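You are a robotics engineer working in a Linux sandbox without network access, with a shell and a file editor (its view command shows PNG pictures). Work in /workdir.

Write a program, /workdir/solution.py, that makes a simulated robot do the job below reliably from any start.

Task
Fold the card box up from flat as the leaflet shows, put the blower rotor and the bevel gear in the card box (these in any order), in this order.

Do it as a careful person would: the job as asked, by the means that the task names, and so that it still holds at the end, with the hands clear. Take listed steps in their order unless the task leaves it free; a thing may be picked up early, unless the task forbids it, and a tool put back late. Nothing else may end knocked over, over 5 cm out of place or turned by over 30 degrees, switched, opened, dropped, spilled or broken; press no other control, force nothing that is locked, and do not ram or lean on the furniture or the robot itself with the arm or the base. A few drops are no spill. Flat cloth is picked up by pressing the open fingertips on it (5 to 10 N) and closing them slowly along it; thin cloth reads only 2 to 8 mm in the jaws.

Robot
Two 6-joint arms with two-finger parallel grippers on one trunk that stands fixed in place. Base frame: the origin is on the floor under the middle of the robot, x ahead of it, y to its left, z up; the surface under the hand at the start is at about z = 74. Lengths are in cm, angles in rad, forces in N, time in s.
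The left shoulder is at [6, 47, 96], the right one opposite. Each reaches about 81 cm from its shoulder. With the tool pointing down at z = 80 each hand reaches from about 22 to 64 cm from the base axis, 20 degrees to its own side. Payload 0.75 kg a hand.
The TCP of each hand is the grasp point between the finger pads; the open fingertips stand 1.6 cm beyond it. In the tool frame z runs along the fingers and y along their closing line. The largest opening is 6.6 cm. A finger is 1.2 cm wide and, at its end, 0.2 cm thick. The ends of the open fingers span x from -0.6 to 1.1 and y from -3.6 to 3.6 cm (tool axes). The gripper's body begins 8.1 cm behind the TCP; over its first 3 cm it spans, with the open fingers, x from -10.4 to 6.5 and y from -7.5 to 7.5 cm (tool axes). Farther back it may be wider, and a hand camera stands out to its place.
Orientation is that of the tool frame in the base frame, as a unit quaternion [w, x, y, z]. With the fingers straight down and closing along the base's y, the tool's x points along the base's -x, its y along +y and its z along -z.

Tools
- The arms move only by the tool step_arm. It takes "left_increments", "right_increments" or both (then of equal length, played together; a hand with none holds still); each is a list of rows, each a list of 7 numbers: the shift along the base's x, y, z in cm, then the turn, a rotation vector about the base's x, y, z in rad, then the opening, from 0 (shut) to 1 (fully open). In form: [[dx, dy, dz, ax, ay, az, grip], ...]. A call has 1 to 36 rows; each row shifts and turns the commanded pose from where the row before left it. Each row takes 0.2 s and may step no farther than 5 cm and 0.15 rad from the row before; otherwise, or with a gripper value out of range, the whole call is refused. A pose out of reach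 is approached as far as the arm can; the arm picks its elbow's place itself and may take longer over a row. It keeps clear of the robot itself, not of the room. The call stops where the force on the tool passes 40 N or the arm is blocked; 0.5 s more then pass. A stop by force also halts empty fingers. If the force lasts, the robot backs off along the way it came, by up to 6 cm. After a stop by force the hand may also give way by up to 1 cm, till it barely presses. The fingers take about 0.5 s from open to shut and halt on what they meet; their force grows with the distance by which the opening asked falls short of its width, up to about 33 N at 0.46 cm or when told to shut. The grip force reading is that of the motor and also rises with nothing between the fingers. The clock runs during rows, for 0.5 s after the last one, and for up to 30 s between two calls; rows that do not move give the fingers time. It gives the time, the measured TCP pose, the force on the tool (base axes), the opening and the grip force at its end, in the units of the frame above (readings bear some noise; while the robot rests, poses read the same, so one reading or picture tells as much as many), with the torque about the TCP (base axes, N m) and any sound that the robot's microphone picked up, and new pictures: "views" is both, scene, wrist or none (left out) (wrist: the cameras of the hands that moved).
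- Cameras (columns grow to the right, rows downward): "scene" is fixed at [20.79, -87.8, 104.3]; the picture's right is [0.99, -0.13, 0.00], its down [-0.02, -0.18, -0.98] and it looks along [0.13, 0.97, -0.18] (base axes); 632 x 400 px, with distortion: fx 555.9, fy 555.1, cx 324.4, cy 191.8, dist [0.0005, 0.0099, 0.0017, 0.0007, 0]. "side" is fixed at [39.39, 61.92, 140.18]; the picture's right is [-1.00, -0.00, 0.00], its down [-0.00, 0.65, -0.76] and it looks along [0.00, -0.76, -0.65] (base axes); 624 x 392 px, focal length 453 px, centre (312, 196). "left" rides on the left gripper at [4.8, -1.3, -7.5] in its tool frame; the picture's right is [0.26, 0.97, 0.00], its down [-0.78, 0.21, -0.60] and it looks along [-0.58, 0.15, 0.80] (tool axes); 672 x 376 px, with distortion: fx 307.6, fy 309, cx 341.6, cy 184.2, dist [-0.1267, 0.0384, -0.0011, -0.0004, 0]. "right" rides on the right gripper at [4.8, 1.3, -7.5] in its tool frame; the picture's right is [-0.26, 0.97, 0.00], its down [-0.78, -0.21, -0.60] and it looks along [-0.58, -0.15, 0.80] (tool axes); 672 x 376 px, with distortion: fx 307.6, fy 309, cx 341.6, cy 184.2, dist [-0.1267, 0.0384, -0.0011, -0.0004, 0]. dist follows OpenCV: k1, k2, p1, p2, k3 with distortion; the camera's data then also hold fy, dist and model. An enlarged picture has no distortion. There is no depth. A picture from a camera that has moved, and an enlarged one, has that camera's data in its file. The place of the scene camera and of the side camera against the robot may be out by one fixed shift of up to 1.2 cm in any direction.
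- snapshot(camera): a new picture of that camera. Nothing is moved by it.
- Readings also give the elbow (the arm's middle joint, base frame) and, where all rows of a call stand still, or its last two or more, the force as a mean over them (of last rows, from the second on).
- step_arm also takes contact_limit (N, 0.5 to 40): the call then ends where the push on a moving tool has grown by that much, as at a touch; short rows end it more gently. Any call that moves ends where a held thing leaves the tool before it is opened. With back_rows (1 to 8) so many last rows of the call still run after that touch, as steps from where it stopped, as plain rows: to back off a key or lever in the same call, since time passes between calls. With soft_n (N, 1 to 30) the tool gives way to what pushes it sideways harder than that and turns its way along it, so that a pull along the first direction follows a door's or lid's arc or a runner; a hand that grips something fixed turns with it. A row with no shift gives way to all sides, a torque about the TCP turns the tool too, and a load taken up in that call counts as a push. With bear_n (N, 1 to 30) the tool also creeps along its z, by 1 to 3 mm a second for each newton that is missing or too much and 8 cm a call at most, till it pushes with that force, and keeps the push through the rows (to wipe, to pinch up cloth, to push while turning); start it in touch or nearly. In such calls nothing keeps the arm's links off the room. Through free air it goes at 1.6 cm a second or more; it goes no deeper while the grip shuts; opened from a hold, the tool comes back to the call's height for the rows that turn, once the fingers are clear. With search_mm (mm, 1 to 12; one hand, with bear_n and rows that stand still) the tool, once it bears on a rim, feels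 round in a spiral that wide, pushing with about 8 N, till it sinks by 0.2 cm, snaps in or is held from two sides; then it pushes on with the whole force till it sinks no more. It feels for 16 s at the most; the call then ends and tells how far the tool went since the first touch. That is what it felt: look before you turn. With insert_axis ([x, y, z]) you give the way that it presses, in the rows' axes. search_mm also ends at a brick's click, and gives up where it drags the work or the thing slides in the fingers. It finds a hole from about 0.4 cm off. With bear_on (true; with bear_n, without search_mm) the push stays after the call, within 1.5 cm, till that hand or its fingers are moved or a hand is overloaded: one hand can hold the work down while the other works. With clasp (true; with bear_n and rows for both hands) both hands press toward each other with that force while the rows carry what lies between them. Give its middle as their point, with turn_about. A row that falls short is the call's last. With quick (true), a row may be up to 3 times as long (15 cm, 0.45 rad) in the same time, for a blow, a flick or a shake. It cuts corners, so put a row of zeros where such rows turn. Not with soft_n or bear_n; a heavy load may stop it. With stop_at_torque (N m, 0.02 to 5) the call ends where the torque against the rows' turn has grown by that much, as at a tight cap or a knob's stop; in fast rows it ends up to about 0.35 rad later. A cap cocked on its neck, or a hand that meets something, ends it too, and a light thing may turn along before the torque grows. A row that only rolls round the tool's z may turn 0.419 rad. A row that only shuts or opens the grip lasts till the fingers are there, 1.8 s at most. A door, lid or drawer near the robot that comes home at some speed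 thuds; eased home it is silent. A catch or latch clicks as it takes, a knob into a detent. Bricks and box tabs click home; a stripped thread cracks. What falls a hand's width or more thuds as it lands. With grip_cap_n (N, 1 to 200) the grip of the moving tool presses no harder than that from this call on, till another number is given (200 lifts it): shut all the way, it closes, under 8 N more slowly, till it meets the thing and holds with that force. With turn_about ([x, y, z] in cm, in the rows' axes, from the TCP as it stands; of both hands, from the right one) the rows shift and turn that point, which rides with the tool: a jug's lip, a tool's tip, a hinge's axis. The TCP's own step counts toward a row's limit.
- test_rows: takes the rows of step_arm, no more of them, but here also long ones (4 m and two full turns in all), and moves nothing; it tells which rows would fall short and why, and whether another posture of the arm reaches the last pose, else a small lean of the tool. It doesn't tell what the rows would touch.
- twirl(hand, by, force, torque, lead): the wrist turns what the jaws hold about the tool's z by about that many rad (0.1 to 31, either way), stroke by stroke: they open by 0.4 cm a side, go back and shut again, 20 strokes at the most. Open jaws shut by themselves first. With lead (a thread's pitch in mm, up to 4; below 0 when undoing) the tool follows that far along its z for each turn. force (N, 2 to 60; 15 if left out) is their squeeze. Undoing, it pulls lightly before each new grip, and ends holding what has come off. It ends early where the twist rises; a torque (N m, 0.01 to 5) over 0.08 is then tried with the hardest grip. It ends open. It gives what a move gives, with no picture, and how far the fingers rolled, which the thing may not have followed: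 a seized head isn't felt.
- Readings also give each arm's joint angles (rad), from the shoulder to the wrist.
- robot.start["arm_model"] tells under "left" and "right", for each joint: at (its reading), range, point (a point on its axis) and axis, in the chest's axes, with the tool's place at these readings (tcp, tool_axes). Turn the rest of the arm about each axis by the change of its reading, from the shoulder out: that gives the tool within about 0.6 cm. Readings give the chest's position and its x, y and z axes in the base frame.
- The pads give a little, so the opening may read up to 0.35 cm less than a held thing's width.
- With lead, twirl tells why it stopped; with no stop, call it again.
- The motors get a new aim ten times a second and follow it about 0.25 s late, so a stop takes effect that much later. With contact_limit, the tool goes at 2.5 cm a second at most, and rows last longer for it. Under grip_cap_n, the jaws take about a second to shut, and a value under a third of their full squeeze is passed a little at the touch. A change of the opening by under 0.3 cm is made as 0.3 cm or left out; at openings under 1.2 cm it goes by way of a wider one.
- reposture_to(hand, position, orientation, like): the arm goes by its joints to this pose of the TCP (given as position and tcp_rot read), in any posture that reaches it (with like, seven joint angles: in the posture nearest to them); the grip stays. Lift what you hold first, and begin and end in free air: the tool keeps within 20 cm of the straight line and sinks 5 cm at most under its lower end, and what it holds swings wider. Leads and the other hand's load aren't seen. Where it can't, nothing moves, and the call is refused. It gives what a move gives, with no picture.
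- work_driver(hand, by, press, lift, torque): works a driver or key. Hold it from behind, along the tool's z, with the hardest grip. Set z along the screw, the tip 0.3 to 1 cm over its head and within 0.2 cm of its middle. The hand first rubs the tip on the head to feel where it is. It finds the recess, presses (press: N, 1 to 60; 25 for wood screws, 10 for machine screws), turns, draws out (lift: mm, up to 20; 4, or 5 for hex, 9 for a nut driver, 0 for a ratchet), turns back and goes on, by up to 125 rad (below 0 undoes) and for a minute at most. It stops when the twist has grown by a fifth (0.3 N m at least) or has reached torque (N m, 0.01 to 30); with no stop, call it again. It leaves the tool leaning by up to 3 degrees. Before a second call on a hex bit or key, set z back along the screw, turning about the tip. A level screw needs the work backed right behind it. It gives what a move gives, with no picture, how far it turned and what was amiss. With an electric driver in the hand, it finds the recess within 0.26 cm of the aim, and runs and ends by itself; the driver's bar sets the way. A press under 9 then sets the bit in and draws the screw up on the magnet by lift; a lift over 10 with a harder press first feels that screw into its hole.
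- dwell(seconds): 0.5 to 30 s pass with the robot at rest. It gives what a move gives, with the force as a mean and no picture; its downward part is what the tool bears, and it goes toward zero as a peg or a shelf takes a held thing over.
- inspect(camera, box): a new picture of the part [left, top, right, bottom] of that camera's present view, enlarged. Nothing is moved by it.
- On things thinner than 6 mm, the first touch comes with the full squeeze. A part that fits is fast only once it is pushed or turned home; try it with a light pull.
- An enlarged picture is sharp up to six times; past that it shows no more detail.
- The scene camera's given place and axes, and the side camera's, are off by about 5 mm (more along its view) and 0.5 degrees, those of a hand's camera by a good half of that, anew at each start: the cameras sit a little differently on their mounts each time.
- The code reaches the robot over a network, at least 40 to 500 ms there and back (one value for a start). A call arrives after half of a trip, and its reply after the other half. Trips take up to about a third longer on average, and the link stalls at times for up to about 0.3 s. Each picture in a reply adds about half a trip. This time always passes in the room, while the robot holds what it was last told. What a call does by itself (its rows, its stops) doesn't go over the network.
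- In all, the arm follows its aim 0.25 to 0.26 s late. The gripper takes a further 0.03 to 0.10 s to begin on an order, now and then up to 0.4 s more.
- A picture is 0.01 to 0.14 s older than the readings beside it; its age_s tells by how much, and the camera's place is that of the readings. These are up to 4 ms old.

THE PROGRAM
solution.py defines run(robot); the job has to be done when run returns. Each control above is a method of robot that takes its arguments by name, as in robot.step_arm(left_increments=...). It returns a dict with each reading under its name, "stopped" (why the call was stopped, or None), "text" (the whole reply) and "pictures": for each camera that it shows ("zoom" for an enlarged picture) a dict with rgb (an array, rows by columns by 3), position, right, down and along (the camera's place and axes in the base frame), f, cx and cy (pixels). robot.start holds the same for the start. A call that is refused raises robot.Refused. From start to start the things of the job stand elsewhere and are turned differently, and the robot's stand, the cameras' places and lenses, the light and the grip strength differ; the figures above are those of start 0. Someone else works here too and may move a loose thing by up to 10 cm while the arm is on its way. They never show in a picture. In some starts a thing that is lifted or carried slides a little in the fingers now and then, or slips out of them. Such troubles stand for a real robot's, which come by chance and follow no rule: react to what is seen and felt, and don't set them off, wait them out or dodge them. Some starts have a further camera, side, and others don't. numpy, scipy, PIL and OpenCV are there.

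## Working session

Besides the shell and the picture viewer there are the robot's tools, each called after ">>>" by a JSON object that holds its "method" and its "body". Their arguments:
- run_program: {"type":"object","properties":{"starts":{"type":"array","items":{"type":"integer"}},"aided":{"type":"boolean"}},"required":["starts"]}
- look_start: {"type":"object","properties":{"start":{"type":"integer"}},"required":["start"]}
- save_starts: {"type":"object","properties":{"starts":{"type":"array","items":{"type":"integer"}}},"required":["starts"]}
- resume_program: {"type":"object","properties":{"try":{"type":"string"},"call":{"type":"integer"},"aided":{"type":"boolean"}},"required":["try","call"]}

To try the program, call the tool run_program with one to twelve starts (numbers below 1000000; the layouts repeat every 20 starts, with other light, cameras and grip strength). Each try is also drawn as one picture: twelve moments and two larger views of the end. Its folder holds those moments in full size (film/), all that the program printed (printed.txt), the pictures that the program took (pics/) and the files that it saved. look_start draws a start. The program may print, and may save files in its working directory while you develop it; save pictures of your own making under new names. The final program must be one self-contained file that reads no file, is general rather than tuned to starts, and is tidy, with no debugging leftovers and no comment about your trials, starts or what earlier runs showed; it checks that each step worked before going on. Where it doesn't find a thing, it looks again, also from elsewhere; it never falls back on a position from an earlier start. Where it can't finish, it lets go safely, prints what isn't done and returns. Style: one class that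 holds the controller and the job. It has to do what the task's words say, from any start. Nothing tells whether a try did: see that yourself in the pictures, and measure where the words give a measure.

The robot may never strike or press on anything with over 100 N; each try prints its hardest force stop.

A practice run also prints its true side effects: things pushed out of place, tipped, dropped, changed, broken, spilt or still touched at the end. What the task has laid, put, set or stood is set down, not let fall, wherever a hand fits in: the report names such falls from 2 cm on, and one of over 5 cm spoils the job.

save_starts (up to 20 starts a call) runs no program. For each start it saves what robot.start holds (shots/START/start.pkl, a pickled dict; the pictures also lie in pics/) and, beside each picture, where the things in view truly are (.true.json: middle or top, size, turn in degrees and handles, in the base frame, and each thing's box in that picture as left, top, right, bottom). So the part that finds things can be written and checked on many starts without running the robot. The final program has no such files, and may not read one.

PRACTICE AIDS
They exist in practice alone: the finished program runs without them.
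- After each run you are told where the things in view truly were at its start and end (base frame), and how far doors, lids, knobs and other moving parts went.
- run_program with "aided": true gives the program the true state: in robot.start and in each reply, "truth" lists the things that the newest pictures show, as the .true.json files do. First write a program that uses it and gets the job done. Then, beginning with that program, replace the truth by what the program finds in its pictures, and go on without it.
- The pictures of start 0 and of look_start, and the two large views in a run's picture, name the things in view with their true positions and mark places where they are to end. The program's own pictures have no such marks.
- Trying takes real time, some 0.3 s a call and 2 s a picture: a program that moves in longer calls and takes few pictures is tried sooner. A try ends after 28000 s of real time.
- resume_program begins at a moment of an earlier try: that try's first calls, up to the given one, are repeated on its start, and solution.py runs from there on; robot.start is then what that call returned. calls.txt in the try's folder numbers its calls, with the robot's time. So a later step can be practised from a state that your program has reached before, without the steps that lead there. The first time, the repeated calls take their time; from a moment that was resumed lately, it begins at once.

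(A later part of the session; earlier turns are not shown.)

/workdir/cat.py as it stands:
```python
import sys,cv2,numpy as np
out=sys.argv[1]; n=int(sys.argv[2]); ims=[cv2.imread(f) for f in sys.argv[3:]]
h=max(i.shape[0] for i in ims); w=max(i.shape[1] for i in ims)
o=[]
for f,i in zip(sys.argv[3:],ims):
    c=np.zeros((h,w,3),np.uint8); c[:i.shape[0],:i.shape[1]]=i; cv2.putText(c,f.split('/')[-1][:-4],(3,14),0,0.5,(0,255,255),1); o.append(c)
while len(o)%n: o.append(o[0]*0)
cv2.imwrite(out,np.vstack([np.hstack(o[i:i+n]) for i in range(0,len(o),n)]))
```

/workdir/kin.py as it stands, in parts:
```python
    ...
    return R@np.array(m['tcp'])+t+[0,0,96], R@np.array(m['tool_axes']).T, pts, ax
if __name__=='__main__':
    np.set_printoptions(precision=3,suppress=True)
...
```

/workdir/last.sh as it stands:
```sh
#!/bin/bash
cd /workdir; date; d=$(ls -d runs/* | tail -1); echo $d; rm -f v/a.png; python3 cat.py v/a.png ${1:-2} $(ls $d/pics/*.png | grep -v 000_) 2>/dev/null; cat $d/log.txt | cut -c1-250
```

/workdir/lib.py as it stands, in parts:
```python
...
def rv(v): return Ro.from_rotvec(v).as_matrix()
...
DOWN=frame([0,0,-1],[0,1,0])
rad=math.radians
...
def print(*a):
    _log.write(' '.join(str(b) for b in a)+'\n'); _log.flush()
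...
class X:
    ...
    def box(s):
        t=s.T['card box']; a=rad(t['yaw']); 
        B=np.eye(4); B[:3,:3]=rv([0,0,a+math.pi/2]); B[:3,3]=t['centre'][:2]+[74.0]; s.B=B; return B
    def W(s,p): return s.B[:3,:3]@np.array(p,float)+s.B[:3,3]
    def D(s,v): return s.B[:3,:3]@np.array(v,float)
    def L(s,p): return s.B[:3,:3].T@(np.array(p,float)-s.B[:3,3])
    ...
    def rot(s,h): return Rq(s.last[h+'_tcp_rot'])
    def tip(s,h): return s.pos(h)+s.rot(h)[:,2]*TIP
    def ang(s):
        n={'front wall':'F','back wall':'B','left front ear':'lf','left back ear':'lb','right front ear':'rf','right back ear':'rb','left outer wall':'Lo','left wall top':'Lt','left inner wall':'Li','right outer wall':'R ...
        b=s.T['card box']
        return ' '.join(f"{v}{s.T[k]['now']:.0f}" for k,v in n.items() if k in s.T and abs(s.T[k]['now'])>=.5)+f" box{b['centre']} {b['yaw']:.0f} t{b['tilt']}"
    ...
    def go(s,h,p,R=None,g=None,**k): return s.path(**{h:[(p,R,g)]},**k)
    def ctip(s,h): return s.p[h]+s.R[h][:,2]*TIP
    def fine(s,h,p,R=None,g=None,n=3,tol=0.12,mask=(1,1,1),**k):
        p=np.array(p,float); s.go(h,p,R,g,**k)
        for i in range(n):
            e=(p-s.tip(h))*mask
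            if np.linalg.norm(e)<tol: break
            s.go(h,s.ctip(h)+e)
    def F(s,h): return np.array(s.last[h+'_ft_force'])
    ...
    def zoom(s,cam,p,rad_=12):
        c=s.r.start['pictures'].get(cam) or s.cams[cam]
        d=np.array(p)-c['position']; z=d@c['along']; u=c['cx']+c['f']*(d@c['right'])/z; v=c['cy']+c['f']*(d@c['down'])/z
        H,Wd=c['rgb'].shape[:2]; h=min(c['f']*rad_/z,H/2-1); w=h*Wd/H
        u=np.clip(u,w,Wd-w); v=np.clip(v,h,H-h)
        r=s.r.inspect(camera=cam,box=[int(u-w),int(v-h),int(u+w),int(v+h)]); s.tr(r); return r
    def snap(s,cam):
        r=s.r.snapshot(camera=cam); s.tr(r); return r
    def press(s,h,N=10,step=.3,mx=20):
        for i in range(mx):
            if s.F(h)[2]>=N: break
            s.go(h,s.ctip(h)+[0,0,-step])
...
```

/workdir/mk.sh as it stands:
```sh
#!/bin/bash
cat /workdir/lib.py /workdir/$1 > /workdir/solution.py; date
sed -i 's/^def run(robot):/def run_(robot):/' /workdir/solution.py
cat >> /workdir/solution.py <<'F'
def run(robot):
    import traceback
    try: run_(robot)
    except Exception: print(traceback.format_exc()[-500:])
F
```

>>> {"method": "run_program", "body": {"starts": [7], "aided": true}}

```text
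start 7: the program ran to its end; ended at 68 s after 53 calls; force stops 0; side effects: om box front is still touched; picture: runs/017_start7/film.png
truly, at the start (base frame, cm): card box middle [40.1, 1.0, 74.1], turned -98.0 degrees; blower rotor middle [27.1, -32.9, 75.7], turned -64.0 degrees; card box inside top [40.5, 0.9, 74.3], turned -98.0 degrees; bevel gear middle [34.3, -29.4, 75.6], turned -64.0 degrees; order tray middle [30.7, -31.2, 74.6], turned -64.0 degrees; card box front wall middle [30.4, 2.3, 74.1], turned to 0.0 degrees (shut 90.0, open 0.0); card box right inner wall middle [37.2, -19.8, 74.1], turned to 0.0 degrees (shut 90.0, open 0.0); card box right front ear middle [28.7, -11.1, 74.1], turned to 0.0 degrees (shut 90.0, open 0.0); card box right wall top middle [37.7, -16.4, 74.1], turned to 0.0 degrees (shut 90.0, open 0.0); card box left front ear middle [32.4, 15.7, 74.1], turned to 0.0 degrees (shut 90.0, open 0.0); folded teal t-shirt middle [57.2, -45.0, 79.2], turned -90.0 degrees; card box right outer wall middle [38.2, -12.9, 74.1], turned to 0.0 degrees (shut 90.0, open 0.0); card box left outer wall middle [42.1, 14.8, 74.1], turned to 0.0 degrees (shut 90.0, open 0.0); folded teal t-shirt middle [58.3, -45.1, 77.1], turned -89.0 degrees; card box back wall middle [49.9, -0.4, 74.1], turned to 0.0 degrees (shut 90.0, open 0.0); folded teal t-shirt middle [57.4, -44.8, 75.0], turned -91.0 degrees
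truly, at the end (base frame, cm): card box middle [40.6, 1.7, 74.2], turned -99.0 degrees; blower rotor middle [27.1, -32.9, 75.7], turned -64.0 degrees; card box inside top [41.0, 1.6, 74.3], turned -99.0 degrees; bevel gear middle [34.3, -29.4, 75.6], turned -64.0 degrees; card box left front ear middle [32.8, 14.4, 77.0], turned to 73.9 degrees (shut 90.0, open 0.0); card box front wall middle [30.9, 3.2, 74.1], turned to -0.0 degrees (shut 90.0, open 0.0); card box right front ear middle [29.0, -10.2, 74.2], turned to 0.1 degrees (shut 90.0, open 0.0); card box left outer wall middle [42.7, 15.5, 74.2], turned to 0.0 degrees (shut 90.0, open 0.0); card box left wall top middle [43.3, 19.0, 74.2], turned to -0.0 degrees (shut 90.0, open 0.0); card box left inner wall middle [43.8, 22.4, 74.2], turned to -0.0 degrees (shut 90.0, open 0.0); card box right outer wall middle [38.5, -12.1, 74.2], turned to 0.0 degrees (shut 90.0, open 0.0); card box right wall top middle [38.0, -15.6, 74.2], turned to -0.0 degrees (shut 90.0, open 0.0); card box right inner wall middle [37.4, -19.0, 74.2], turned to -0.0 degrees (shut 90.0, open 0.0); card box left back ear middle [52.2, 13.5, 74.2], turned to -0.0 degrees (shut 90.0, open 0.0); card box back wall middle [50.3, 0.2, 74.2], turned to -0.0 degrees (shut 90.0, open 0.0); card box right back ear middle [48.1, -13.1, 74.2], turned to 0.0 degrees (shut 90.0, open 0.0)
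truly, parts that move: card box front wall turns from 90 (shut) to 0 (open) degrees: 0 at the start, 0 to 0 on the way, -0 at the end; card box right inner wall turns from 90 (shut) to 0 (open) degrees: 0 at the start, 0 to 0 on the way, -0 at the end; card box right front ear turns from 90 (shut) to 0 (open) degrees: 0 at the start, 0 to 0.1 on the way, 0.1 at the end; card box right wall top turns from 90 (shut) to 0 (open) degrees: 0 at the start, 0 to 0 on the way, -0 at the end; card box left front ear turns from 90 (shut) to 0 (open) degrees: 0 at the start, 0 to 143.8 on the way, 73.9 at the end; card box right outer wall turns from 90 (shut) to 0 (open) degrees: 0 at the start, 0 to 0 on the way, 0 at the end; card box left outer wall turns from 90 (shut) to 0 (open) degrees: 0 at the start, 0 to 0 on the way, 0 at the end; card box back wall turns from 90 (shut) to 0 (open) degrees: 0 at the start, 0 to 0 on the way, -0 at the end
```

```bash
cd /workdir && ./last.sh 2
```

```text
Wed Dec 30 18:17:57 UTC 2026
runs/017_start7
 t12 r tip [-9.98 -3.95  0.42] cmd [-10.22  -3.86  -0.62] F [-3.39 -9.67 17.2 ] |  box[40.5, 1.6, 74.2] -98 t0
 t14 l tip [-9.64 14.92  2.35] cmd [-8.78 14.6   1.9 ] F [-4.31  1.92  1.1 ] |  box[40.5, 1.6, 74.2] -98 t0
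 t20 l tip [-9.47 14.91  1.29] cmd [-8.78 14.6   0.5 ] F [-4.15  2.24  4.8 ] |  box[40.5, 1.7, 74.2] -98 t0
z0 0.05772686390007208
 t21 l tip [-9.45 14.91  1.28] cmd [-8.78 14.1   0.5 ] F [-7.06  5.67  7.6 ] |  box[40.5, 1.7, 74.2] -98 t0
 t21 l tip [-9.35 14.9   1.29] cmd [-8.78 13.6   0.5 ] F [-10.53  10.23  13.1 ] |  box[40.5, 1.7, 74.2] -98 t0
 t22 l tip [-9.26 14.83  1.25] cmd [-8.78 13.1   0.5 ] F [-12.53  13.69  15.4 ] |  box[40.5, 1.7, 74.2] -98 t0
 t23 l tip [-9.07 14.55  1.23] cmd [-8.78 12.6   0.5 ] F [-11.06  16.22  20.  ] |  box[40.5, 1.7, 74.2] -98 t0
 t24 l tip [-8.83 14.14  1.25] cmd [-8.78 12.1   0.5 ] F [-8.73 14.73 13.6 ] |  box[40.5, 1.7, 74.2] -98 t0
 t25 l tip [-8.77 14.08  1.23] cmd [-8.78 11.6   0.5 ] F [-13.4   19.93  19.6 ] |  box[40.5, 1.7, 74.2] -98 t0
0 t25 l tip [-8.79 13.96  1.21] cmd [-8.77 11.5   1.29] F [-4.99 13.23  0.9 ] |  box[40.5, 1.7, 74.2] -98 t0
6 t26 l tip [-8.79 13.96  1.24] cmd [-8.77 11.48  1.72] F [-1.1   9.24 -2.5 ] | lf1 box[40.5, 1.7, 74.2] -98 t0
12 t27 l tip [-8.79 13.98  1.43] cmd [-8.77 11.41  2.14] F [ 0.81  9.3  -4.4 ] | lf2 box[40.5, 1.7, 74.2] -98 t0
18 t28 l tip [-8.76 13.97  1.85] cmd [-8.77 11.3   2.55] F [-0.02 10.2  -4.4 ] | lf6 box[40.5, 1.7, 74.2] -98 t0
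24 t29 l tip [-8.75 13.92  2.21] cmd [-8.77 11.15  2.95] F [-0.76 11.91 -3.6 ] | lf10 box[40.5, 1.7, 74.2] -98 t0
30 t29 l tip [-8.74 13.86  2.44] cmd [-8.77 10.96  3.32] F [-0.38 12.77 -3.8 ] | lf12 box[40.5, 1.7, 74.2] -98 t0
36 t30 l tip [-8.76 13.79  2.81] cmd [-8.77 10.72  3.68] F [-2.33 14.42 -1.7 ] | lf16 box[40.5, 1.7, 74.2] -98 t0
42 t31 l tip [-8.73 13.74  3.  ] cmd [-8.77 10.46  4.01] F [-3.39 16.19 -0.5 ] | lf18 box[40.5, 1.7, 74.2] -98 t0
48 t32 l tip [-8.54 13.56  3.39] cmd [-8.77 10.16  4.31] F [-3.71 17.76  0.3 ] | lf22 box[40.6, 1.6, 74.2] -99 t0
rel t33 l tip [-9.22 13.43  7.43] cmd [-8.77 13.45  7.3 ] F [ 3.95 -2.98 -3.5 ] | lf14 box[40.6, 1.6, 74.2] -99 t0
rel t35 l tip [-8.9  15.83  3.18] cmd [-8.77 15.91  2.03] F [ 2.31 -2.1   1.9 ] | lf14 box[40.6, 1.6, 74.2] -99 t0
under t36 l tip [-9.21 13.53  1.97] cmd [-8.77 12.44  1.47] F [-4.95  6.47  3.  ] | lf15 box[40.6, 1.6, 74.2] -99 t0
60 t38 l tip [-9.44 10.84  4.82] cmd [-8.77  9.74  5.28] F [ 0.13  1.94 -4.2 ] | lf55 box[40.6, 1.6, 74.2] -99 t0
rel t40 l tip [-9.03 12.04  2.98] cmd [-8.77 11.97  2.09] F [ 1.1  -1.36  4.  ] | lf35 box[40.6, 1.6, 74.2] -99 t0
90 t42 l tip [-9.34  8.38  6.06] cmd [-8.77  7.44  5.89] F [-4.39  3.22 -1.  ] | lf87 box[40.6, 1.6, 74.2] -99 t0
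rel t45 l tip [-9.06 12.05  2.96] cmd [-8.77 11.97  2.09] F [ 1.55 -0.29  2.7 ] | lf42 box[40.6, 1.7, 74.2] -99 t0
120 t47 l tip [-9.21  6.03  5.75] cmd [-8.77  5.14  5.28] F [-4.56  5.12  1.7 ] | lf115 box[40.6, 1.7, 74.2] -99 t0
rel t50 l tip [-9.01 11.93  3.11] cmd [-8.77 11.97  2.09] F [ 0.39 -1.36  2.9 ] | lf58 box[40.6, 1.7, 74.2] -99 t0
150 t54 l tip [-9.11  4.33  4.08] cmd [-8.77  3.46  3.59] F [-3.86  4.51  2.8 ] | lf144 box[40.6, 1.7, 74.2] -99 t0
rel t57 l tip [-9.05 11.95  3.13] cmd [-8.77 11.97  2.09] F [ 1.23 -0.84  2.2 ] | lf74 box[40.6, 1.7, 74.2] -99 t0
10s t57 l tip [-9.05 11.95  3.13] cmd [-8.77 11.97  2.09] F [ 1.23 -0.84  2.2 ] | lf74 box[40.6, 1.7, 74.2] -99 t0
```

```bash
cd /workdir && cat > lay.py <<'F'
import json,glob,numpy as np,cv2,math
def things(i):
    T={}
    for f in sorted(glob.glob(f'shots/{i}/pics/*.true.json')):
        for t in json.load(open(f))['things']: T.setdefault(t['name'],t)
    return T
def rect(t):
    a=math.radians(t['yaw']); R=np.array([[math.cos(a),-math.sin(a)],[math.sin(a),math.cos(a)]])
    s=np.array(t['size'][:2])/2
    return np.array([[1,1],[1,-1],[-1,-1],[-1,1]])*s@R.T+t['centre'][:2]
Q=[(24.2,6.4),(16.5,6.4),(16.5,12.7),(10.5,13.05)]
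OUT=Q+[(-u,v) for u,v in Q[::-1]]; OUT=np.array(OUT+[(u,-v) for u,v in OUT[::-1]])
def blank(x,y,yaw):
    a=math.radians(yaw); R=np.array([[math.cos(a),-math.sin(a)],[math.sin(a),math.cos(a)]]); return OUT@R.T+[x,y]
S=3
def px(P): return np.int32(np.c_[(60-P[:,1])*S,(75-P[:,0])*S])
if __name__=='__main__':
  ims=[]
  for i in range(20):
    T=things(i); im=np.full((70*S,112*S,3),255,np.uint8); ob=np.zeros(im.shape[:2],np.uint8)
    b=T['card box']; cv2.fillPoly(im,[px(blank(*b['centre'][:2],b['yaw']))],(100,160,210))
    for n,t in T.items():
        if 'size' in t and 'centre' in t and 'card box' not in n:
            cv2.polylines(im,[px(rect(t))],True,(0,0,0)); cv2.fillPoly(ob,[px(rect(t))],1)
    cv2.line(im,(0,(75-17)*S),(999,(75-17)*S),(0,0,255)); cv2.line(im,(60*S,0),(60*S,999),(200,200,200))
    for r in(59,69): cv2.circle(im,(107*S,69*S),r*S,(0,180,0))
    cv2.circle(im,(13*S,69*S),59*S,(255,0,0))
    ob=cv2.dilate(ob,np.ones((5,5)))
    res=[]
    for x,yaw in((33,-90),(36,-90),(39,-90),(36,-110),(36,-70)):
        for y in range(35,-10,-1):
            m=np.zeros_like(ob); cv2.fillPoly(m,[px(blank(x,y,yaw))],1)
            if (m&ob).any(): break
        res.append(y+1)
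    print(i,b['centre'][:2],b['yaw'],'tray',T['order tray']['centre'][:2],T['order tray']['yaw'],res,[n for n in T if 'card box' not in n and n not in('order tray','bevel gear','blower rotor','folded teal t-shirt')])
    cv2.putText(im,str(i),(3,14),0,.5,(0,0,0)); cv2.rectangle(im,(0,0),im.shape[1::-1],(0,0,0),1); ims.append(im)
  cv2.imwrite('v/a.png',np.vstack([np.hstack(ims[i:i+4]) for i in range(0,20,4)]))
F
python3 lay.py
```

```text
0 [35.4, 0.5] -54.0 tray [35.9, -26.0] -102.0 [6, 6, 5, 5, 4] []
1 [38.7, 23.0] -101.0 tray [28.0, -11.1] -149.0 [24, 22, 17, 23, 17] []
2 [41.0, 17.5] -110.0 tray [38.1, -12.2] -86.0 [18, 18, 18, 18, 18] []
3 [26.0, 19.8] -66.0 tray [25.4, -16.2] -3.0 [18, 25, 34, 18, 34] ['box leaflet']Traceback (most recent call last):
  File "/workdir/lay.py", line 35, in <module>
    print(i,b['centre'][:2],b['yaw'],'tray',T['order tray']['centre'][:2],T['order tray']['yaw'],res,[n for n in T if 'card box' not in n and n not in('order tray','bevel gear','blower rotor','folded teal t-shirt')])
                                            ~^^^^^^^^^^^^^^
KeyError: 'order tray'
```

View /workdir/v/a.png

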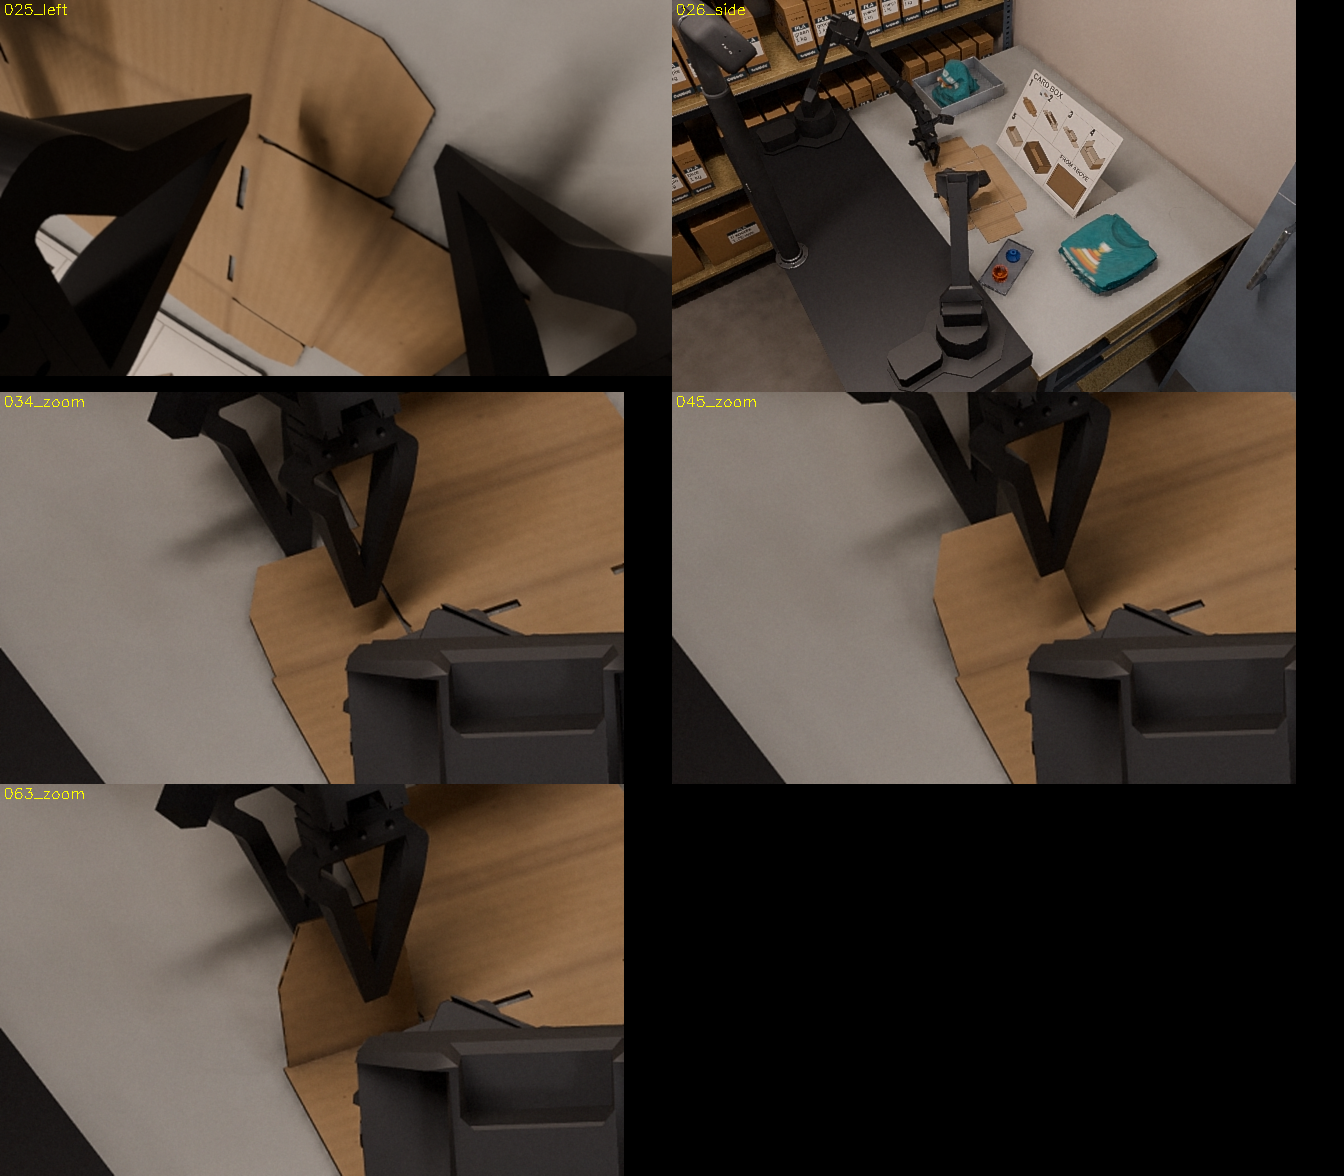

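```bash
cd /workdir && sed -i "s/'tray',T\['order tray'\]\['centre'\]\[:2\],T\['order tray'\]\['yaw'\]/'tray',T.get('order tray',T['bevel gear'])['centre'][:2],'order tray' in T/; s/if 'size' in t and 'centre' in t and 'card box' not in n:/if 'size' in t and 'centre' in t and 'card box' not in n and 'leaflet' not in n:/" lay.py && python3 lay.py
```

```text
0 [35.4, 0.5] -54.0 tray [35.9, -26.0] True [6, 6, 5, 5, 4] []
1 [38.7, 23.0] -101.0 tray [28.0, -11.1] True [24, 22, 17, 23, 17] []
2 [41.0, 17.5] -110.0 tray [38.1, -12.2] True [18, 18, 18, 18, 18] []
3 [26.0, 19.8] -66.0 tray [25.4, -16.2] True [18, 18, 11, 18, 14] ['box leaflet']
4 [30.8, 16.9] -103.0 tray [34.2, -17.4] False [13, 12, 11, 11, 9] ['box leaflet']
5 [42.6, 13.8] -64.0 tray [43.5, -24.1] True [5, 6, 7, 5, 6] []
6 [42.0, 9.5] -93.0 tray [36.3, -29.1] True [6, 6, 6, 6, 4] []
7 [40.1, 1.0] -98.0 tray [30.7, -31.2] True [2, 2, 2, 2, 2] []
8 [28.0, 8.8] -107.0 tray [30.7, -23.2] True [8, 7, 7, 7, 7] []
9 [34.0, 18.8] -67.0 tray [41.7, -20.1] True [10, 11, 12, 8, 10] []
10 [35.0, 14.2] -90.0 tray [35.3, -18.0] True [15, 15, 14, 14, 12] []
11 [40.7, 1.1] -102.0 tray [33.8, -35.2] True [0, 0, 0, 0, -3] []
12 [31.8, 13.2] -103.0 tray [27.3, -18.4] True [12, 11, 10, 11, 9] []
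13 [35.3, 26.6] -66.0 tray [25.9, -7.2] True [23, 22, 22, 22, 18] []
14 [33.5, 25.0] -92.0 tray [22.3, -13.6] True [21, 13, 13, 19, 12] []
15 [29.7, 26.9] -93.0 tray [31.2, -13.5] True [20, 20, 20, 19, 20] []
16 [32.5, 16.1] -82.0 tray [32.5, -18.6] True [17, 17, 17, 17, 12] []
17 [42.1, -2.4] -83.0 tray [31.7, -29.4] True [6, 5, 2, 5, 1] []
18 [36.0, 7.2] -59.0 tray [36.5, -25.1] True [6, 6, 7, 5, 6] []
19 [37.6, 17.2] -67.0 tray [39.7, -15.2] True [15, 15, 15, 16, 15] ['box leaflet']
```

View /workdir/v/a.png

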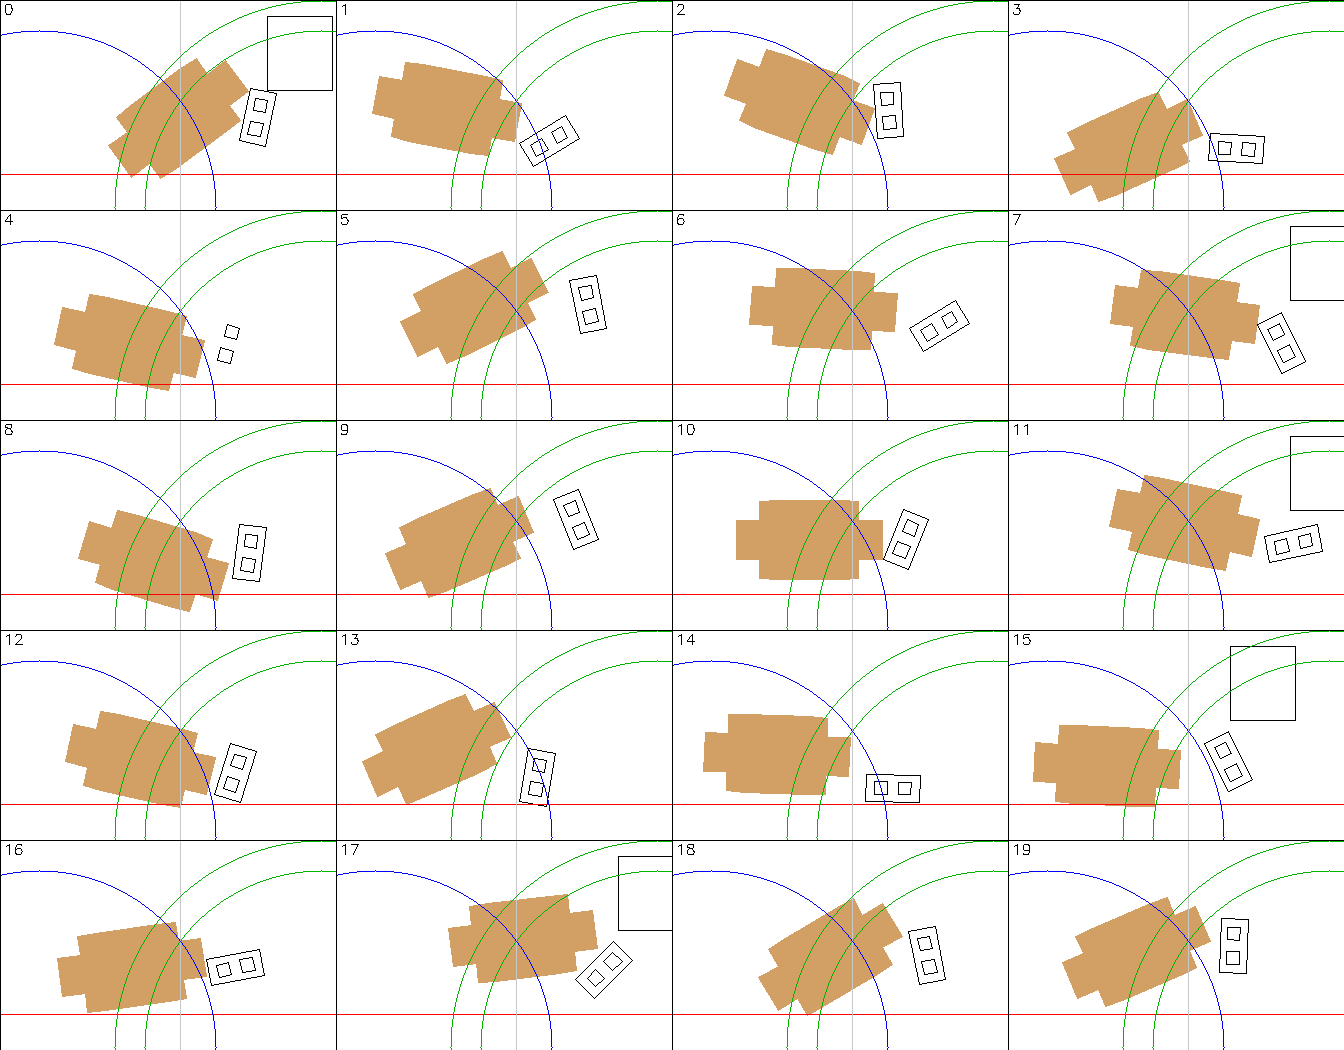

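```bash
cd /workdir && cat > e5.py <<'F'
def run(robot):
    x=X(robot); x.box(); W,D=x.W,x.D; h='left'
    R0=rv([0,0,rad(90)])@DOWN
    def R(t): return rv(D([0,1,0])*rad(t))@R0
    def sh(tag):
        Rm=x.rot(h); print(tag,'tilt %.1f'%math.degrees(math.asin(-Rm[0,2])),'tip',x.L(x.tip(h)),'F',x.F(h),'Ty %.2f'%x.last['left_ft_torque'][1],'op',x.last['left_opening'],x.last['left_grasp_force'],x.ang())
    x.go(h,W([-10.2,2,6]),R(-9),1)
    x.fine(h,W([-10.2,2,1.8])); x.snap('left')
    x.press(h,18,.3); sh('down')
    c=x.ctip(h)
    x.snap('left')
    for t in np.arange(-9,-4,1.5):
        x.go(h,c,R(t)); sh(t)
    op=6.6
    for t in np.arange(-4,9,2):
        op-=.3; c=c+D([-.15,0,0])
        x.go(h,c,R(t),op/6.6); sh(t)
    x.snap('left'); x.box()
    hinge=W([-6.65,2,0]); arm=c-hinge
    for t in range(12,56,6):
        x.go(h,hinge+rv(D([0,1,0])*rad(t-4))@arm,R(t)); sh(t)
    x.snap('left')
    x.go(h,x.ctip(h),None,1); x.go(h,x.ctip(h)+[0,0,5]); sh('rel')
    x.zoom('scene',W([-7,0,2]),12)
F
./mk.sh e5.py
```

```text
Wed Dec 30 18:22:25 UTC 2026
```

>>> {"method": "run_program", "body": {"starts": [10], "aided": true}}

```text
start 10: the program ran to its end; ended at 5 s after 2 calls; force stops 0; side effects: none; picture: runs/018_start10/film.png
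truly, at the start (base frame, cm): card box middle [35.0, 14.2, 74.1], turned -90.0 degrees; blower rotor middle [31.6, -16.5, 75.7], turned -112.0 degrees; card box inside top [35.4, 14.2, 74.3], turned -90.0 degrees; bevel gear middle [39.0, -19.6, 75.6], turned -112.0 degrees; card box left back ear middle [44.8, 27.6, 74.1], turned to 0.0 degrees (shut 90.0, open 0.0); card box left outer wall middle [35.1, 28.2, 74.1], turned to 0.0 degrees (shut 90.0, open 0.0); card box left wall top middle [35.1, 31.7, 74.1], turned to 0.0 degrees (shut 90.0, open 0.0); card box back wall middle [44.9, 14.2, 74.1], turned to 0.0 degrees (shut 90.0, open 0.0); card box left inner wall middle [35.1, 35.1, 74.1], turned to 0.0 degrees (shut 90.0, open 0.0); card box right inner wall middle [35.0, -6.7, 74.1], turned to 0.0 degrees (shut 90.0, open 0.0); order tray middle [35.3, -18.0, 74.6], turned -112.0 degrees; card box right wall top middle [35.0, -3.3, 74.1], turned to 0.0 degrees (shut 90.0, open 0.0); card box right outer wall middle [35.0, 0.2, 74.1], turned to 0.0 degrees (shut 90.0, open 0.0); card box left front ear middle [25.4, 27.7, 74.1], turned to 0.0 degrees (shut 90.0, open 0.0); card box right front ear middle [25.3, 0.7, 74.1], turned to 0.0 degrees (shut 90.0, open 0.0); card box right back ear middle [44.7, 0.7, 74.1], turned to 0.0 degrees (shut 90.0, open 0.0)
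truly, at the end (base frame, cm): card box middle [35.0, 14.2, 74.1], turned -90.0 degrees; blower rotor middle [31.6, -16.5, 75.7], turned -112.0 degrees; card box inside top [35.4, 14.2, 74.3], turned -90.0 degrees; bevel gear middle [39.0, -19.6, 75.6], turned -112.0 degrees; card box front wall middle [25.2, 14.2, 74.1], turned to 0.0 degrees (shut 90.0, open 0.0); card box left front ear middle [25.4, 27.7, 74.1], turned to 0.0 degrees (shut 90.0, open 0.0); card box right front ear middle [25.3, 0.7, 74.1], turned to 0.0 degrees (shut 90.0, open 0.0); card box left outer wall middle [35.1, 28.2, 74.1], turned to 0.0 degrees (shut 90.0, open 0.0); card box right outer wall middle [35.0, 0.2, 74.1], turned to 0.0 degrees (shut 90.0, open 0.0); card box left wall top middle [35.1, 31.7, 74.1], turned to 0.0 degrees (shut 90.0, open 0.0); card box back wall middle [44.9, 14.2, 74.1], turned to 0.0 degrees (shut 90.0, open 0.0); card box right wall top middle [35.0, -3.3, 74.1], turned to 0.0 degrees (shut 90.0, open 0.0); card box left inner wall middle [35.1, 35.1, 74.1], turned to 0.0 degrees (shut 90.0, open 0.0); card box left back ear middle [44.8, 27.6, 74.1], turned to 0.0 degrees (shut 90.0, open 0.0); card box right inner wall middle [35.0, -6.7, 74.1], turned to 0.0 degrees (shut 90.0, open 0.0); card box right back ear middle [44.7, 0.7, 74.1], turned to 0.0 degrees (shut 90.0, open 0.0)
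truly, parts that move: card box left back ear turns from 90 (shut) to 0 (open) degrees: 0 at the start, 0 to 0 on the way, 0 at the end; card box left outer wall turns from 90 (shut) to 0 (open) degrees: 0 at the start, 0 to 0 on the way, 0 at the end; card box left wall top turns from 90 (shut) to 0 (open) degrees: 0 at the start, 0 to 0 on the way, 0 at the end; card box back wall turns from 90 (shut) to 0 (open) degrees: 0 at the start, 0 to 0 on the way, 0 at the end; card box left inner wall turns from 90 (shut) to 0 (open) degrees: 0 at the start, 0 to 0 on the way, 0 at the end; card box right inner wall turns from 90 (shut) to 0 (open) degrees: 0 at the start, 0 to 0 on the way, 0 at the end; card box right wall top turns from 90 (shut) to 0 (open) degrees: 0 at the start, 0 to 0 on the way, 0 at the end; card box right outer wall turns from 90 (shut) to 0 (open) degrees: 0 at the start, 0 to 0 on the way, 0 at the end
```

```bash
cd /workdir && ./last.sh 2
```

```text
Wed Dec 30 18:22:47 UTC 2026
runs/018_start10
  # ["left hand out of reach, approached as far as the arm can: row 2 (row 2: the arm would meet the robot's body; short by 0.4 cm and 0.0 rad)"]
left')
    ~~~~~~^^^^^^^^^^^^^^^^^^^^
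  File "solution.py", line 69, in fine
    p=np.array(p,float); s.go(h,p,R,g,**k)
                         ~~~~^^^^^^^^^^^^^
  File "solution.py", line 66, in go
    def go(s,h,p,R=None,g=None,**k): return s.path(**{h:[(p,R,g)]},**k)
                                            ~~~~~~^^^^^^^^^^^^^^^^^^^^^
  File "solution.py", line 60, in path
    if 'out of reach' in r['text']: raise Short()
                                    ^^^^^^^^^^^^^
<run_path>.Short
```

```bash
cd /workdir && sed -i 's/R0=rv(\[0,0,rad(90)\])@DOWN/R0=x.B[:3,:3]@rv([0,0,rad(90)])@DOWN/' e5.py && ./mk.sh e5.py
```

```text
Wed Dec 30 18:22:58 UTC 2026
```

>>> {"method": "run_program", "body": {"starts": [6], "aided": true}}

```text
start 6: the program ran to its end; ended at 34 s after 37 calls; force stops 0; side effects: none; picture: runs/019_start6/film.png
truly, at the start (base frame, cm): card box middle [42.0, 9.5, 74.1], turned -93.0 degrees; blower rotor middle [34.2, -25.7, 75.7], turned -148.0 degrees; card box inside top [42.4, 9.5, 74.3], turned -93.0 degrees; bevel gear middle [38.4, -32.5, 75.6], turned -148.0 degrees; card box front wall middle [32.2, 10.1, 74.1], turned to 0.0 degrees (shut 90.0, open 0.0); card box right inner wall middle [40.8, -11.4, 74.1], turned to 0.0 degrees (shut 90.0, open 0.0); order tray middle [36.3, -29.1, 74.6], turned -148.0 degrees; card box right front ear middle [31.5, -3.4, 74.1], turned to 0.0 degrees (shut 90.0, open 0.0); card box right wall top middle [41.0, -7.9, 74.1], turned to 0.0 degrees (shut 90.0, open 0.0); card box right outer wall middle [41.2, -4.5, 74.1], turned to 0.0 degrees (shut 90.0, open 0.0); card box back wall middle [51.8, 9.0, 74.1], turned to 0.0 degrees (shut 90.0, open 0.0); card box left front ear middle [33.1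, 23.5, 74.1], turned to 0.0 degrees (shut 90.0, open 0.0); card box left outer wall middle [42.8, 23.5, 74.1], turned to 0.0 degrees (shut 90.0, open 0.0); card box right back ear middle [50.9, -4.5, 74.1], turned to 0.0 degrees (shut 90.0, open 0.0); card box left wall top middle [43.0, 27.0, 74.1], turned to 0.0 degrees (shut 90.0, open 0.0); card box left back ear middle [52.4, 22.4, 74.1], turned to 0.0 degrees (shut 90.0, open 0.0)
truly, at the end (base frame, cm): card box middle [40.8, 9.6, 74.2], turned -92.0 degrees; blower rotor middle [34.2, -25.7, 75.7], turned -148.0 degrees; card box inside top [41.2, 9.6, 74.3], turned -92.0 degrees; bevel gear middle [38.4, -32.5, 75.6], turned -148.0 degrees; card box front wall middle [31.0, 10.0, 74.2], turned to 0.0 degrees (shut 90.0, open 0.0); card box left front ear middle [31.7, 23.5, 74.2], turned to 0.1 degrees (shut 90.0, open 0.0); card box left outer wall middle [41.4, 23.6, 74.2], turned to 0.0 degrees (shut 90.0, open 0.0); card box right front ear middle [30.6, -3.5, 74.2], turned to 0.0 degrees (shut 90.0, open 0.0); card box left wall top middle [41.5, 27.1, 74.2], turned to -0.0 degrees (shut 90.0, open 0.0); card box back wall middle [50.6, 9.2, 74.1], turned to -0.0 degrees (shut 90.0, open 0.0); card box right outer wall middle [40.2, -4.4, 74.2], turned to 0.0 degrees (shut 90.0, open 0.0); card box left inner wall middle [41.7, 30.5, 74.2], turned to -0.0 degrees (shut 90.0, open 0.0); card box left back ear middle [51.0, 22.7, 74.2], turned to 0.0 degrees (shut 90.0, open 0.0); card box right wall top middle [40.1, -7.9, 74.2], turned to -0.0 degrees (shut 90.0, open 0.0); card box right back ear middle [49.9, -4.3, 74.2], turned to 0.0 degrees (shut 90.0, open 0.0); card box right inner wall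 middle [39.9, -11.3, 74.2], turned to -0.0 degrees (shut 90.0, open 0.0)
truly, parts that move: card box front wall turns from 90 (shut) to 0 (open) degrees: 0 at the start, 0 to 0 on the way, 0 at the end; card box right inner wall turns from 90 (shut) to 0 (open) degrees: 0 at the start, 0 to 0 on the way, -0 at the end; card box right front ear turns from 90 (shut) to 0 (open) degrees: 0 at the start, 0 to 0 on the way, 0 at the end; card box right wall top turns from 90 (shut) to 0 (open) degrees: 0 at the start, 0 to 0 on the way, -0 at the end; card box right outer wall turns from 90 (shut) to 0 (open) degrees: 0 at the start, 0 to 0 on the way, 0 at the end; card box back wall turns from 90 (shut) to 0 (open) degrees: 0 at the start, 0 to 0 on the way, -0 at the end; card box left front ear turns from 90 (shut) to 0 (open) degrees: 0 at the start, 0 to 0.1 on the way, 0.1 at the end; card box left outer wall turns from 90 (shut) to 0 (open) degrees: 0 at the start, 0 to 0 on the way, 0 at the end
```

```bash
cd /workdir && ./last.sh 2
```

```text
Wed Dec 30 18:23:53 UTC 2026
runs/019_start6
down tilt -9.8 tip [-10.06   1.76   1.03] F [-5.8  8.2 20.1] Ty 0.76 op 6.61 0.0  box[42.0, 9.5, 74.2] -93 t0
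-9.0 tilt -9.8 tip [-10.05   1.74   1.03] F [-6.1  8.9 18.9] Ty 0.81 op 6.61 0.0  box[42.0, 9.5, 74.2] -93 t0
-7.5 tilt -8.6 tip [-9.99  1.72  0.94] F [-5.9  9.6 16.5] Ty 0.53 op 6.61 0.1  box[42.0, 9.4, 74.2] -93 t0
-6.0 tilt -7.3 tip [-9.95  1.73  0.89] F [-5.   9.3 16.9] Ty 0.55 op 6.61 0.1  box[42.0, 9.4, 74.2] -93 t0
-4.5 tilt -5.8 tip [-9.92  1.7   0.81] F [-4.   7.7 15.5] Ty 0.41 op 6.61 0.2  box[42.0, 9.4, 74.2] -93 t0
-4 tilt -5.5 tip [-9.98  1.68  0.78] F [-2.5  6.6 11.9] Ty 0.29 op 6.3 0.1  box[42.1, 9.4, 74.2] -93 t0
-2 tilt -3.4 tip [-10.04   1.65   0.65] F [-1.6  5.7 10.1] Ty 0.19 op 5.98 0.1  box[42.2, 9.4, 74.2] -93 t0
0 tilt -1.5 tip [-10.08   1.62   0.58] F [-0.7  4.2  8. ] Ty 0.10 op 5.63 0.1  box[42.2, 9.4, 74.2] -93 t0
2 tilt 0.5 tip [-10.33   1.58   0.47] F [-1.4  3.4  6.9] Ty -0.20 op 5.35 0.3  box[42.2, 9.3, 74.2] -93 t0
4 tilt 2.5 tip [-10.3    1.52   0.59] F [-1.   2.9  7.2] Ty -0.26 op 5.11 0.6  box[42.0, 9.3, 74.2] -93 t0
6 tilt 3.9 tip [-10.26   1.52   0.65] F [-0.1  2.9  8.4] Ty -0.30 op 4.83 1.0  box[41.9, 9.3, 74.2] -93 t0
8 tilt 6.1 tip [-10.36   1.47   0.72] F [-0.3  3.7  7.8] Ty -0.31 op 4.55 0.8  box[41.7, 9.4, 74.2] -93 t0
12 tilt 10.3 tip [-10.54   1.64   0.9 ] F [-2.3  2.5  6.4] Ty -0.21 op 4.55 0.4  box[41.2, 9.5, 74.1] -92 t0
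18 tilt 16.7 tip [-10.74   1.66   1.16] F [-1.7  3.2  3.7] Ty -0.15 op 4.55 0.2  box[41.0, 9.6, 74.1] -92 t0
24 tilt 22.8 tip [-10.92   1.68   1.43] F [-5.6  4.5  1.6] Ty -0.09 op 4.51 0.0  box[40.8, 9.6, 74.2] -92 t0
30 tilt 29.1 tip [-10.87   1.76   1.7 ] F [-4.2  4.6  2. ] Ty -0.07 op 4.51 0.0  box[40.8, 9.6, 74.2] -92 t0
36 tilt 35.0 tip [-10.64   1.78   2.05] F [-4.7  4.   1.9] Ty -0.06 op 4.51 0.0  box[40.8, 9.6, 74.2] -92 t0
42 tilt 40.9 tip [-10.52   1.78   2.41] F [-5.6  4.8  2.7] Ty -0.06 op 4.51 0.0  box[40.8, 9.6, 74.2] -92 t0
48 tilt 46.8 tip [-10.25   1.68   2.75] F [-6.1  5.4  1.9] Ty -0.10 op 4.51 0.0  box[40.8, 9.6, 74.2] -92 t0
54 tilt 52.9 tip [-10.01   1.73   3.06] F [-6.3  5.5  2.7] Ty -0.01 op 4.51 0.1  box[40.8, 9.6, 74.2] -92 t0
rel tilt 53.6 tip [-9.86  1.62  6.97] F [ 8.3 -7.7 -2.9] Ty -0.10 op 6.61 0.1  box[40.8, 9.6, 74.2] -92 t0
```

View /workdir/v/a.png

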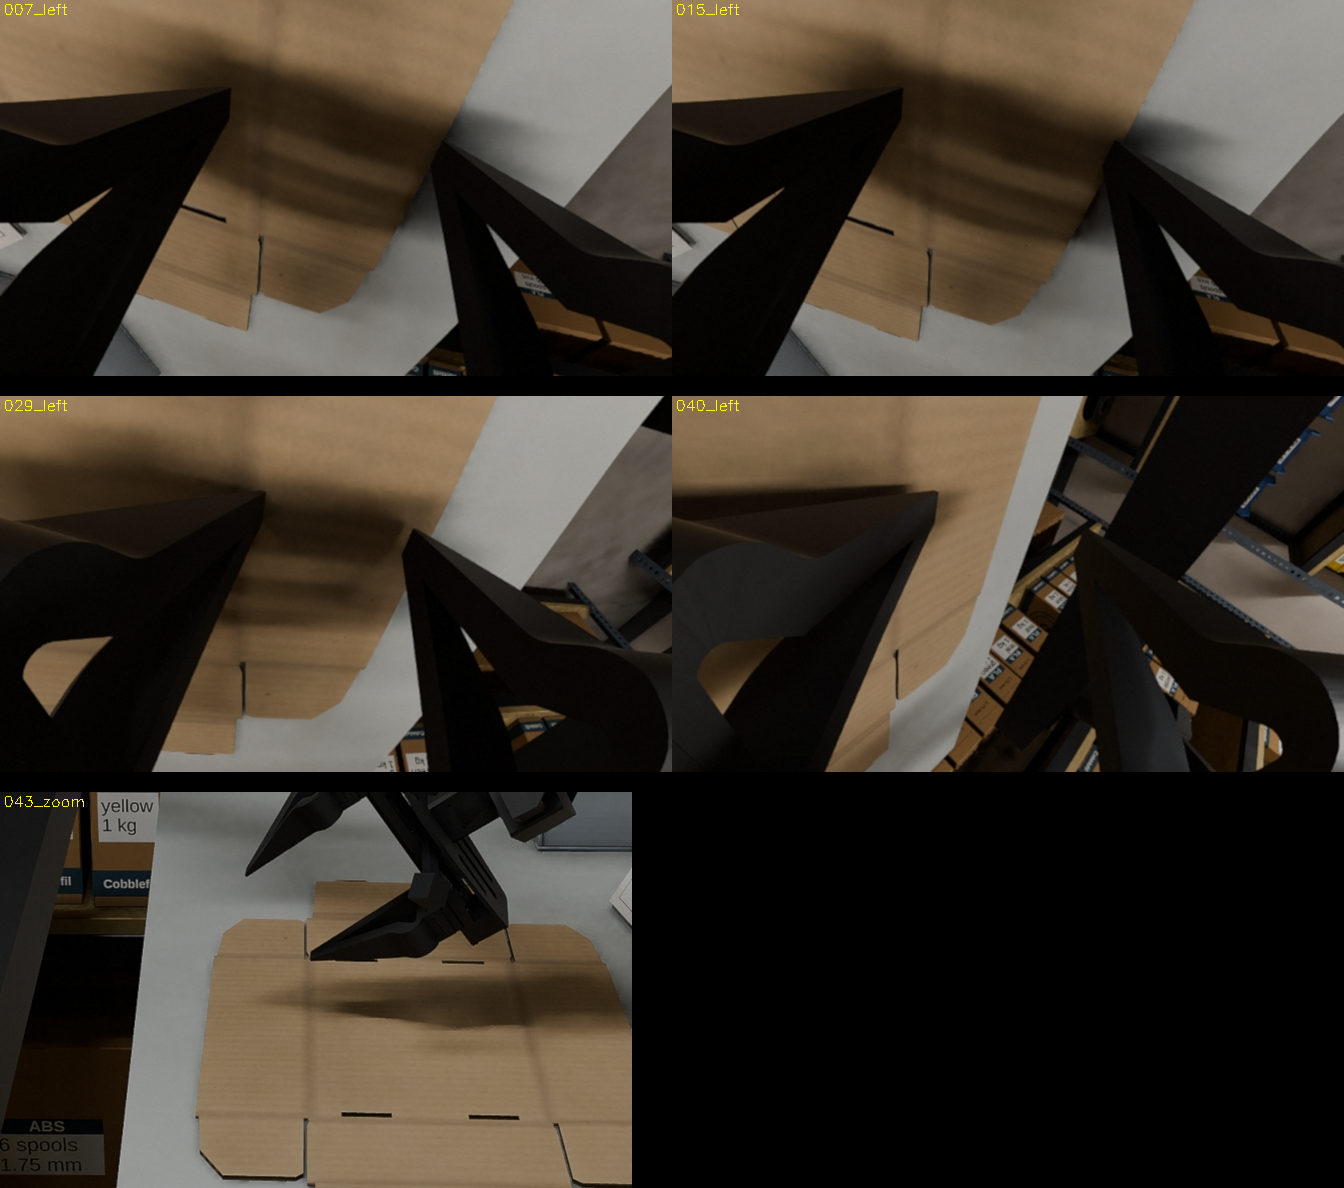

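```bash
cd /workdir && cat > e6.py <<'F'
import pickle
def run(robot):
    x=X(robot); x.box(); W,D=x.W,x.D; h='left'; P=[]
    for p,r in (([0,0,0],17),([0,17,0],8),([0,-17,0],8),([9,13,0],5),([0,22,0],5)):
        P.append(x.zoom('side',W(p),r)['pictures']['zoom'])
    R=rv([0,1,0])*0+rv([0,rad(-25),0])@DOWN
    x.go(h,W([3,12,22]),R,1); P.append(x.snap(h)['pictures'][h])
    P.append(robot.inspect(camera=h,box=[0,0,672,376])['pictures']['zoom'])
    P.append(robot.inspect(camera=h,box=[168,0,504,188])['pictures']['zoom'])
    for g in (.5,0):
        x.go(h,x.ctip(h),R,g); robot.dwell(seconds=1); r=x.snap(h); P.append(r['pictures'][h]); print(r['left_opening'])
    pickle.dump(P,open('P.pkl','wb')); print([(k,v) for k,v in P[-1].items() if k!='rgb']); print([(k,v) for k,v in P[-3].items() if k!='rgb'])
F
./mk.sh e6.py
```

```text
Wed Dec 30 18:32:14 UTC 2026
```

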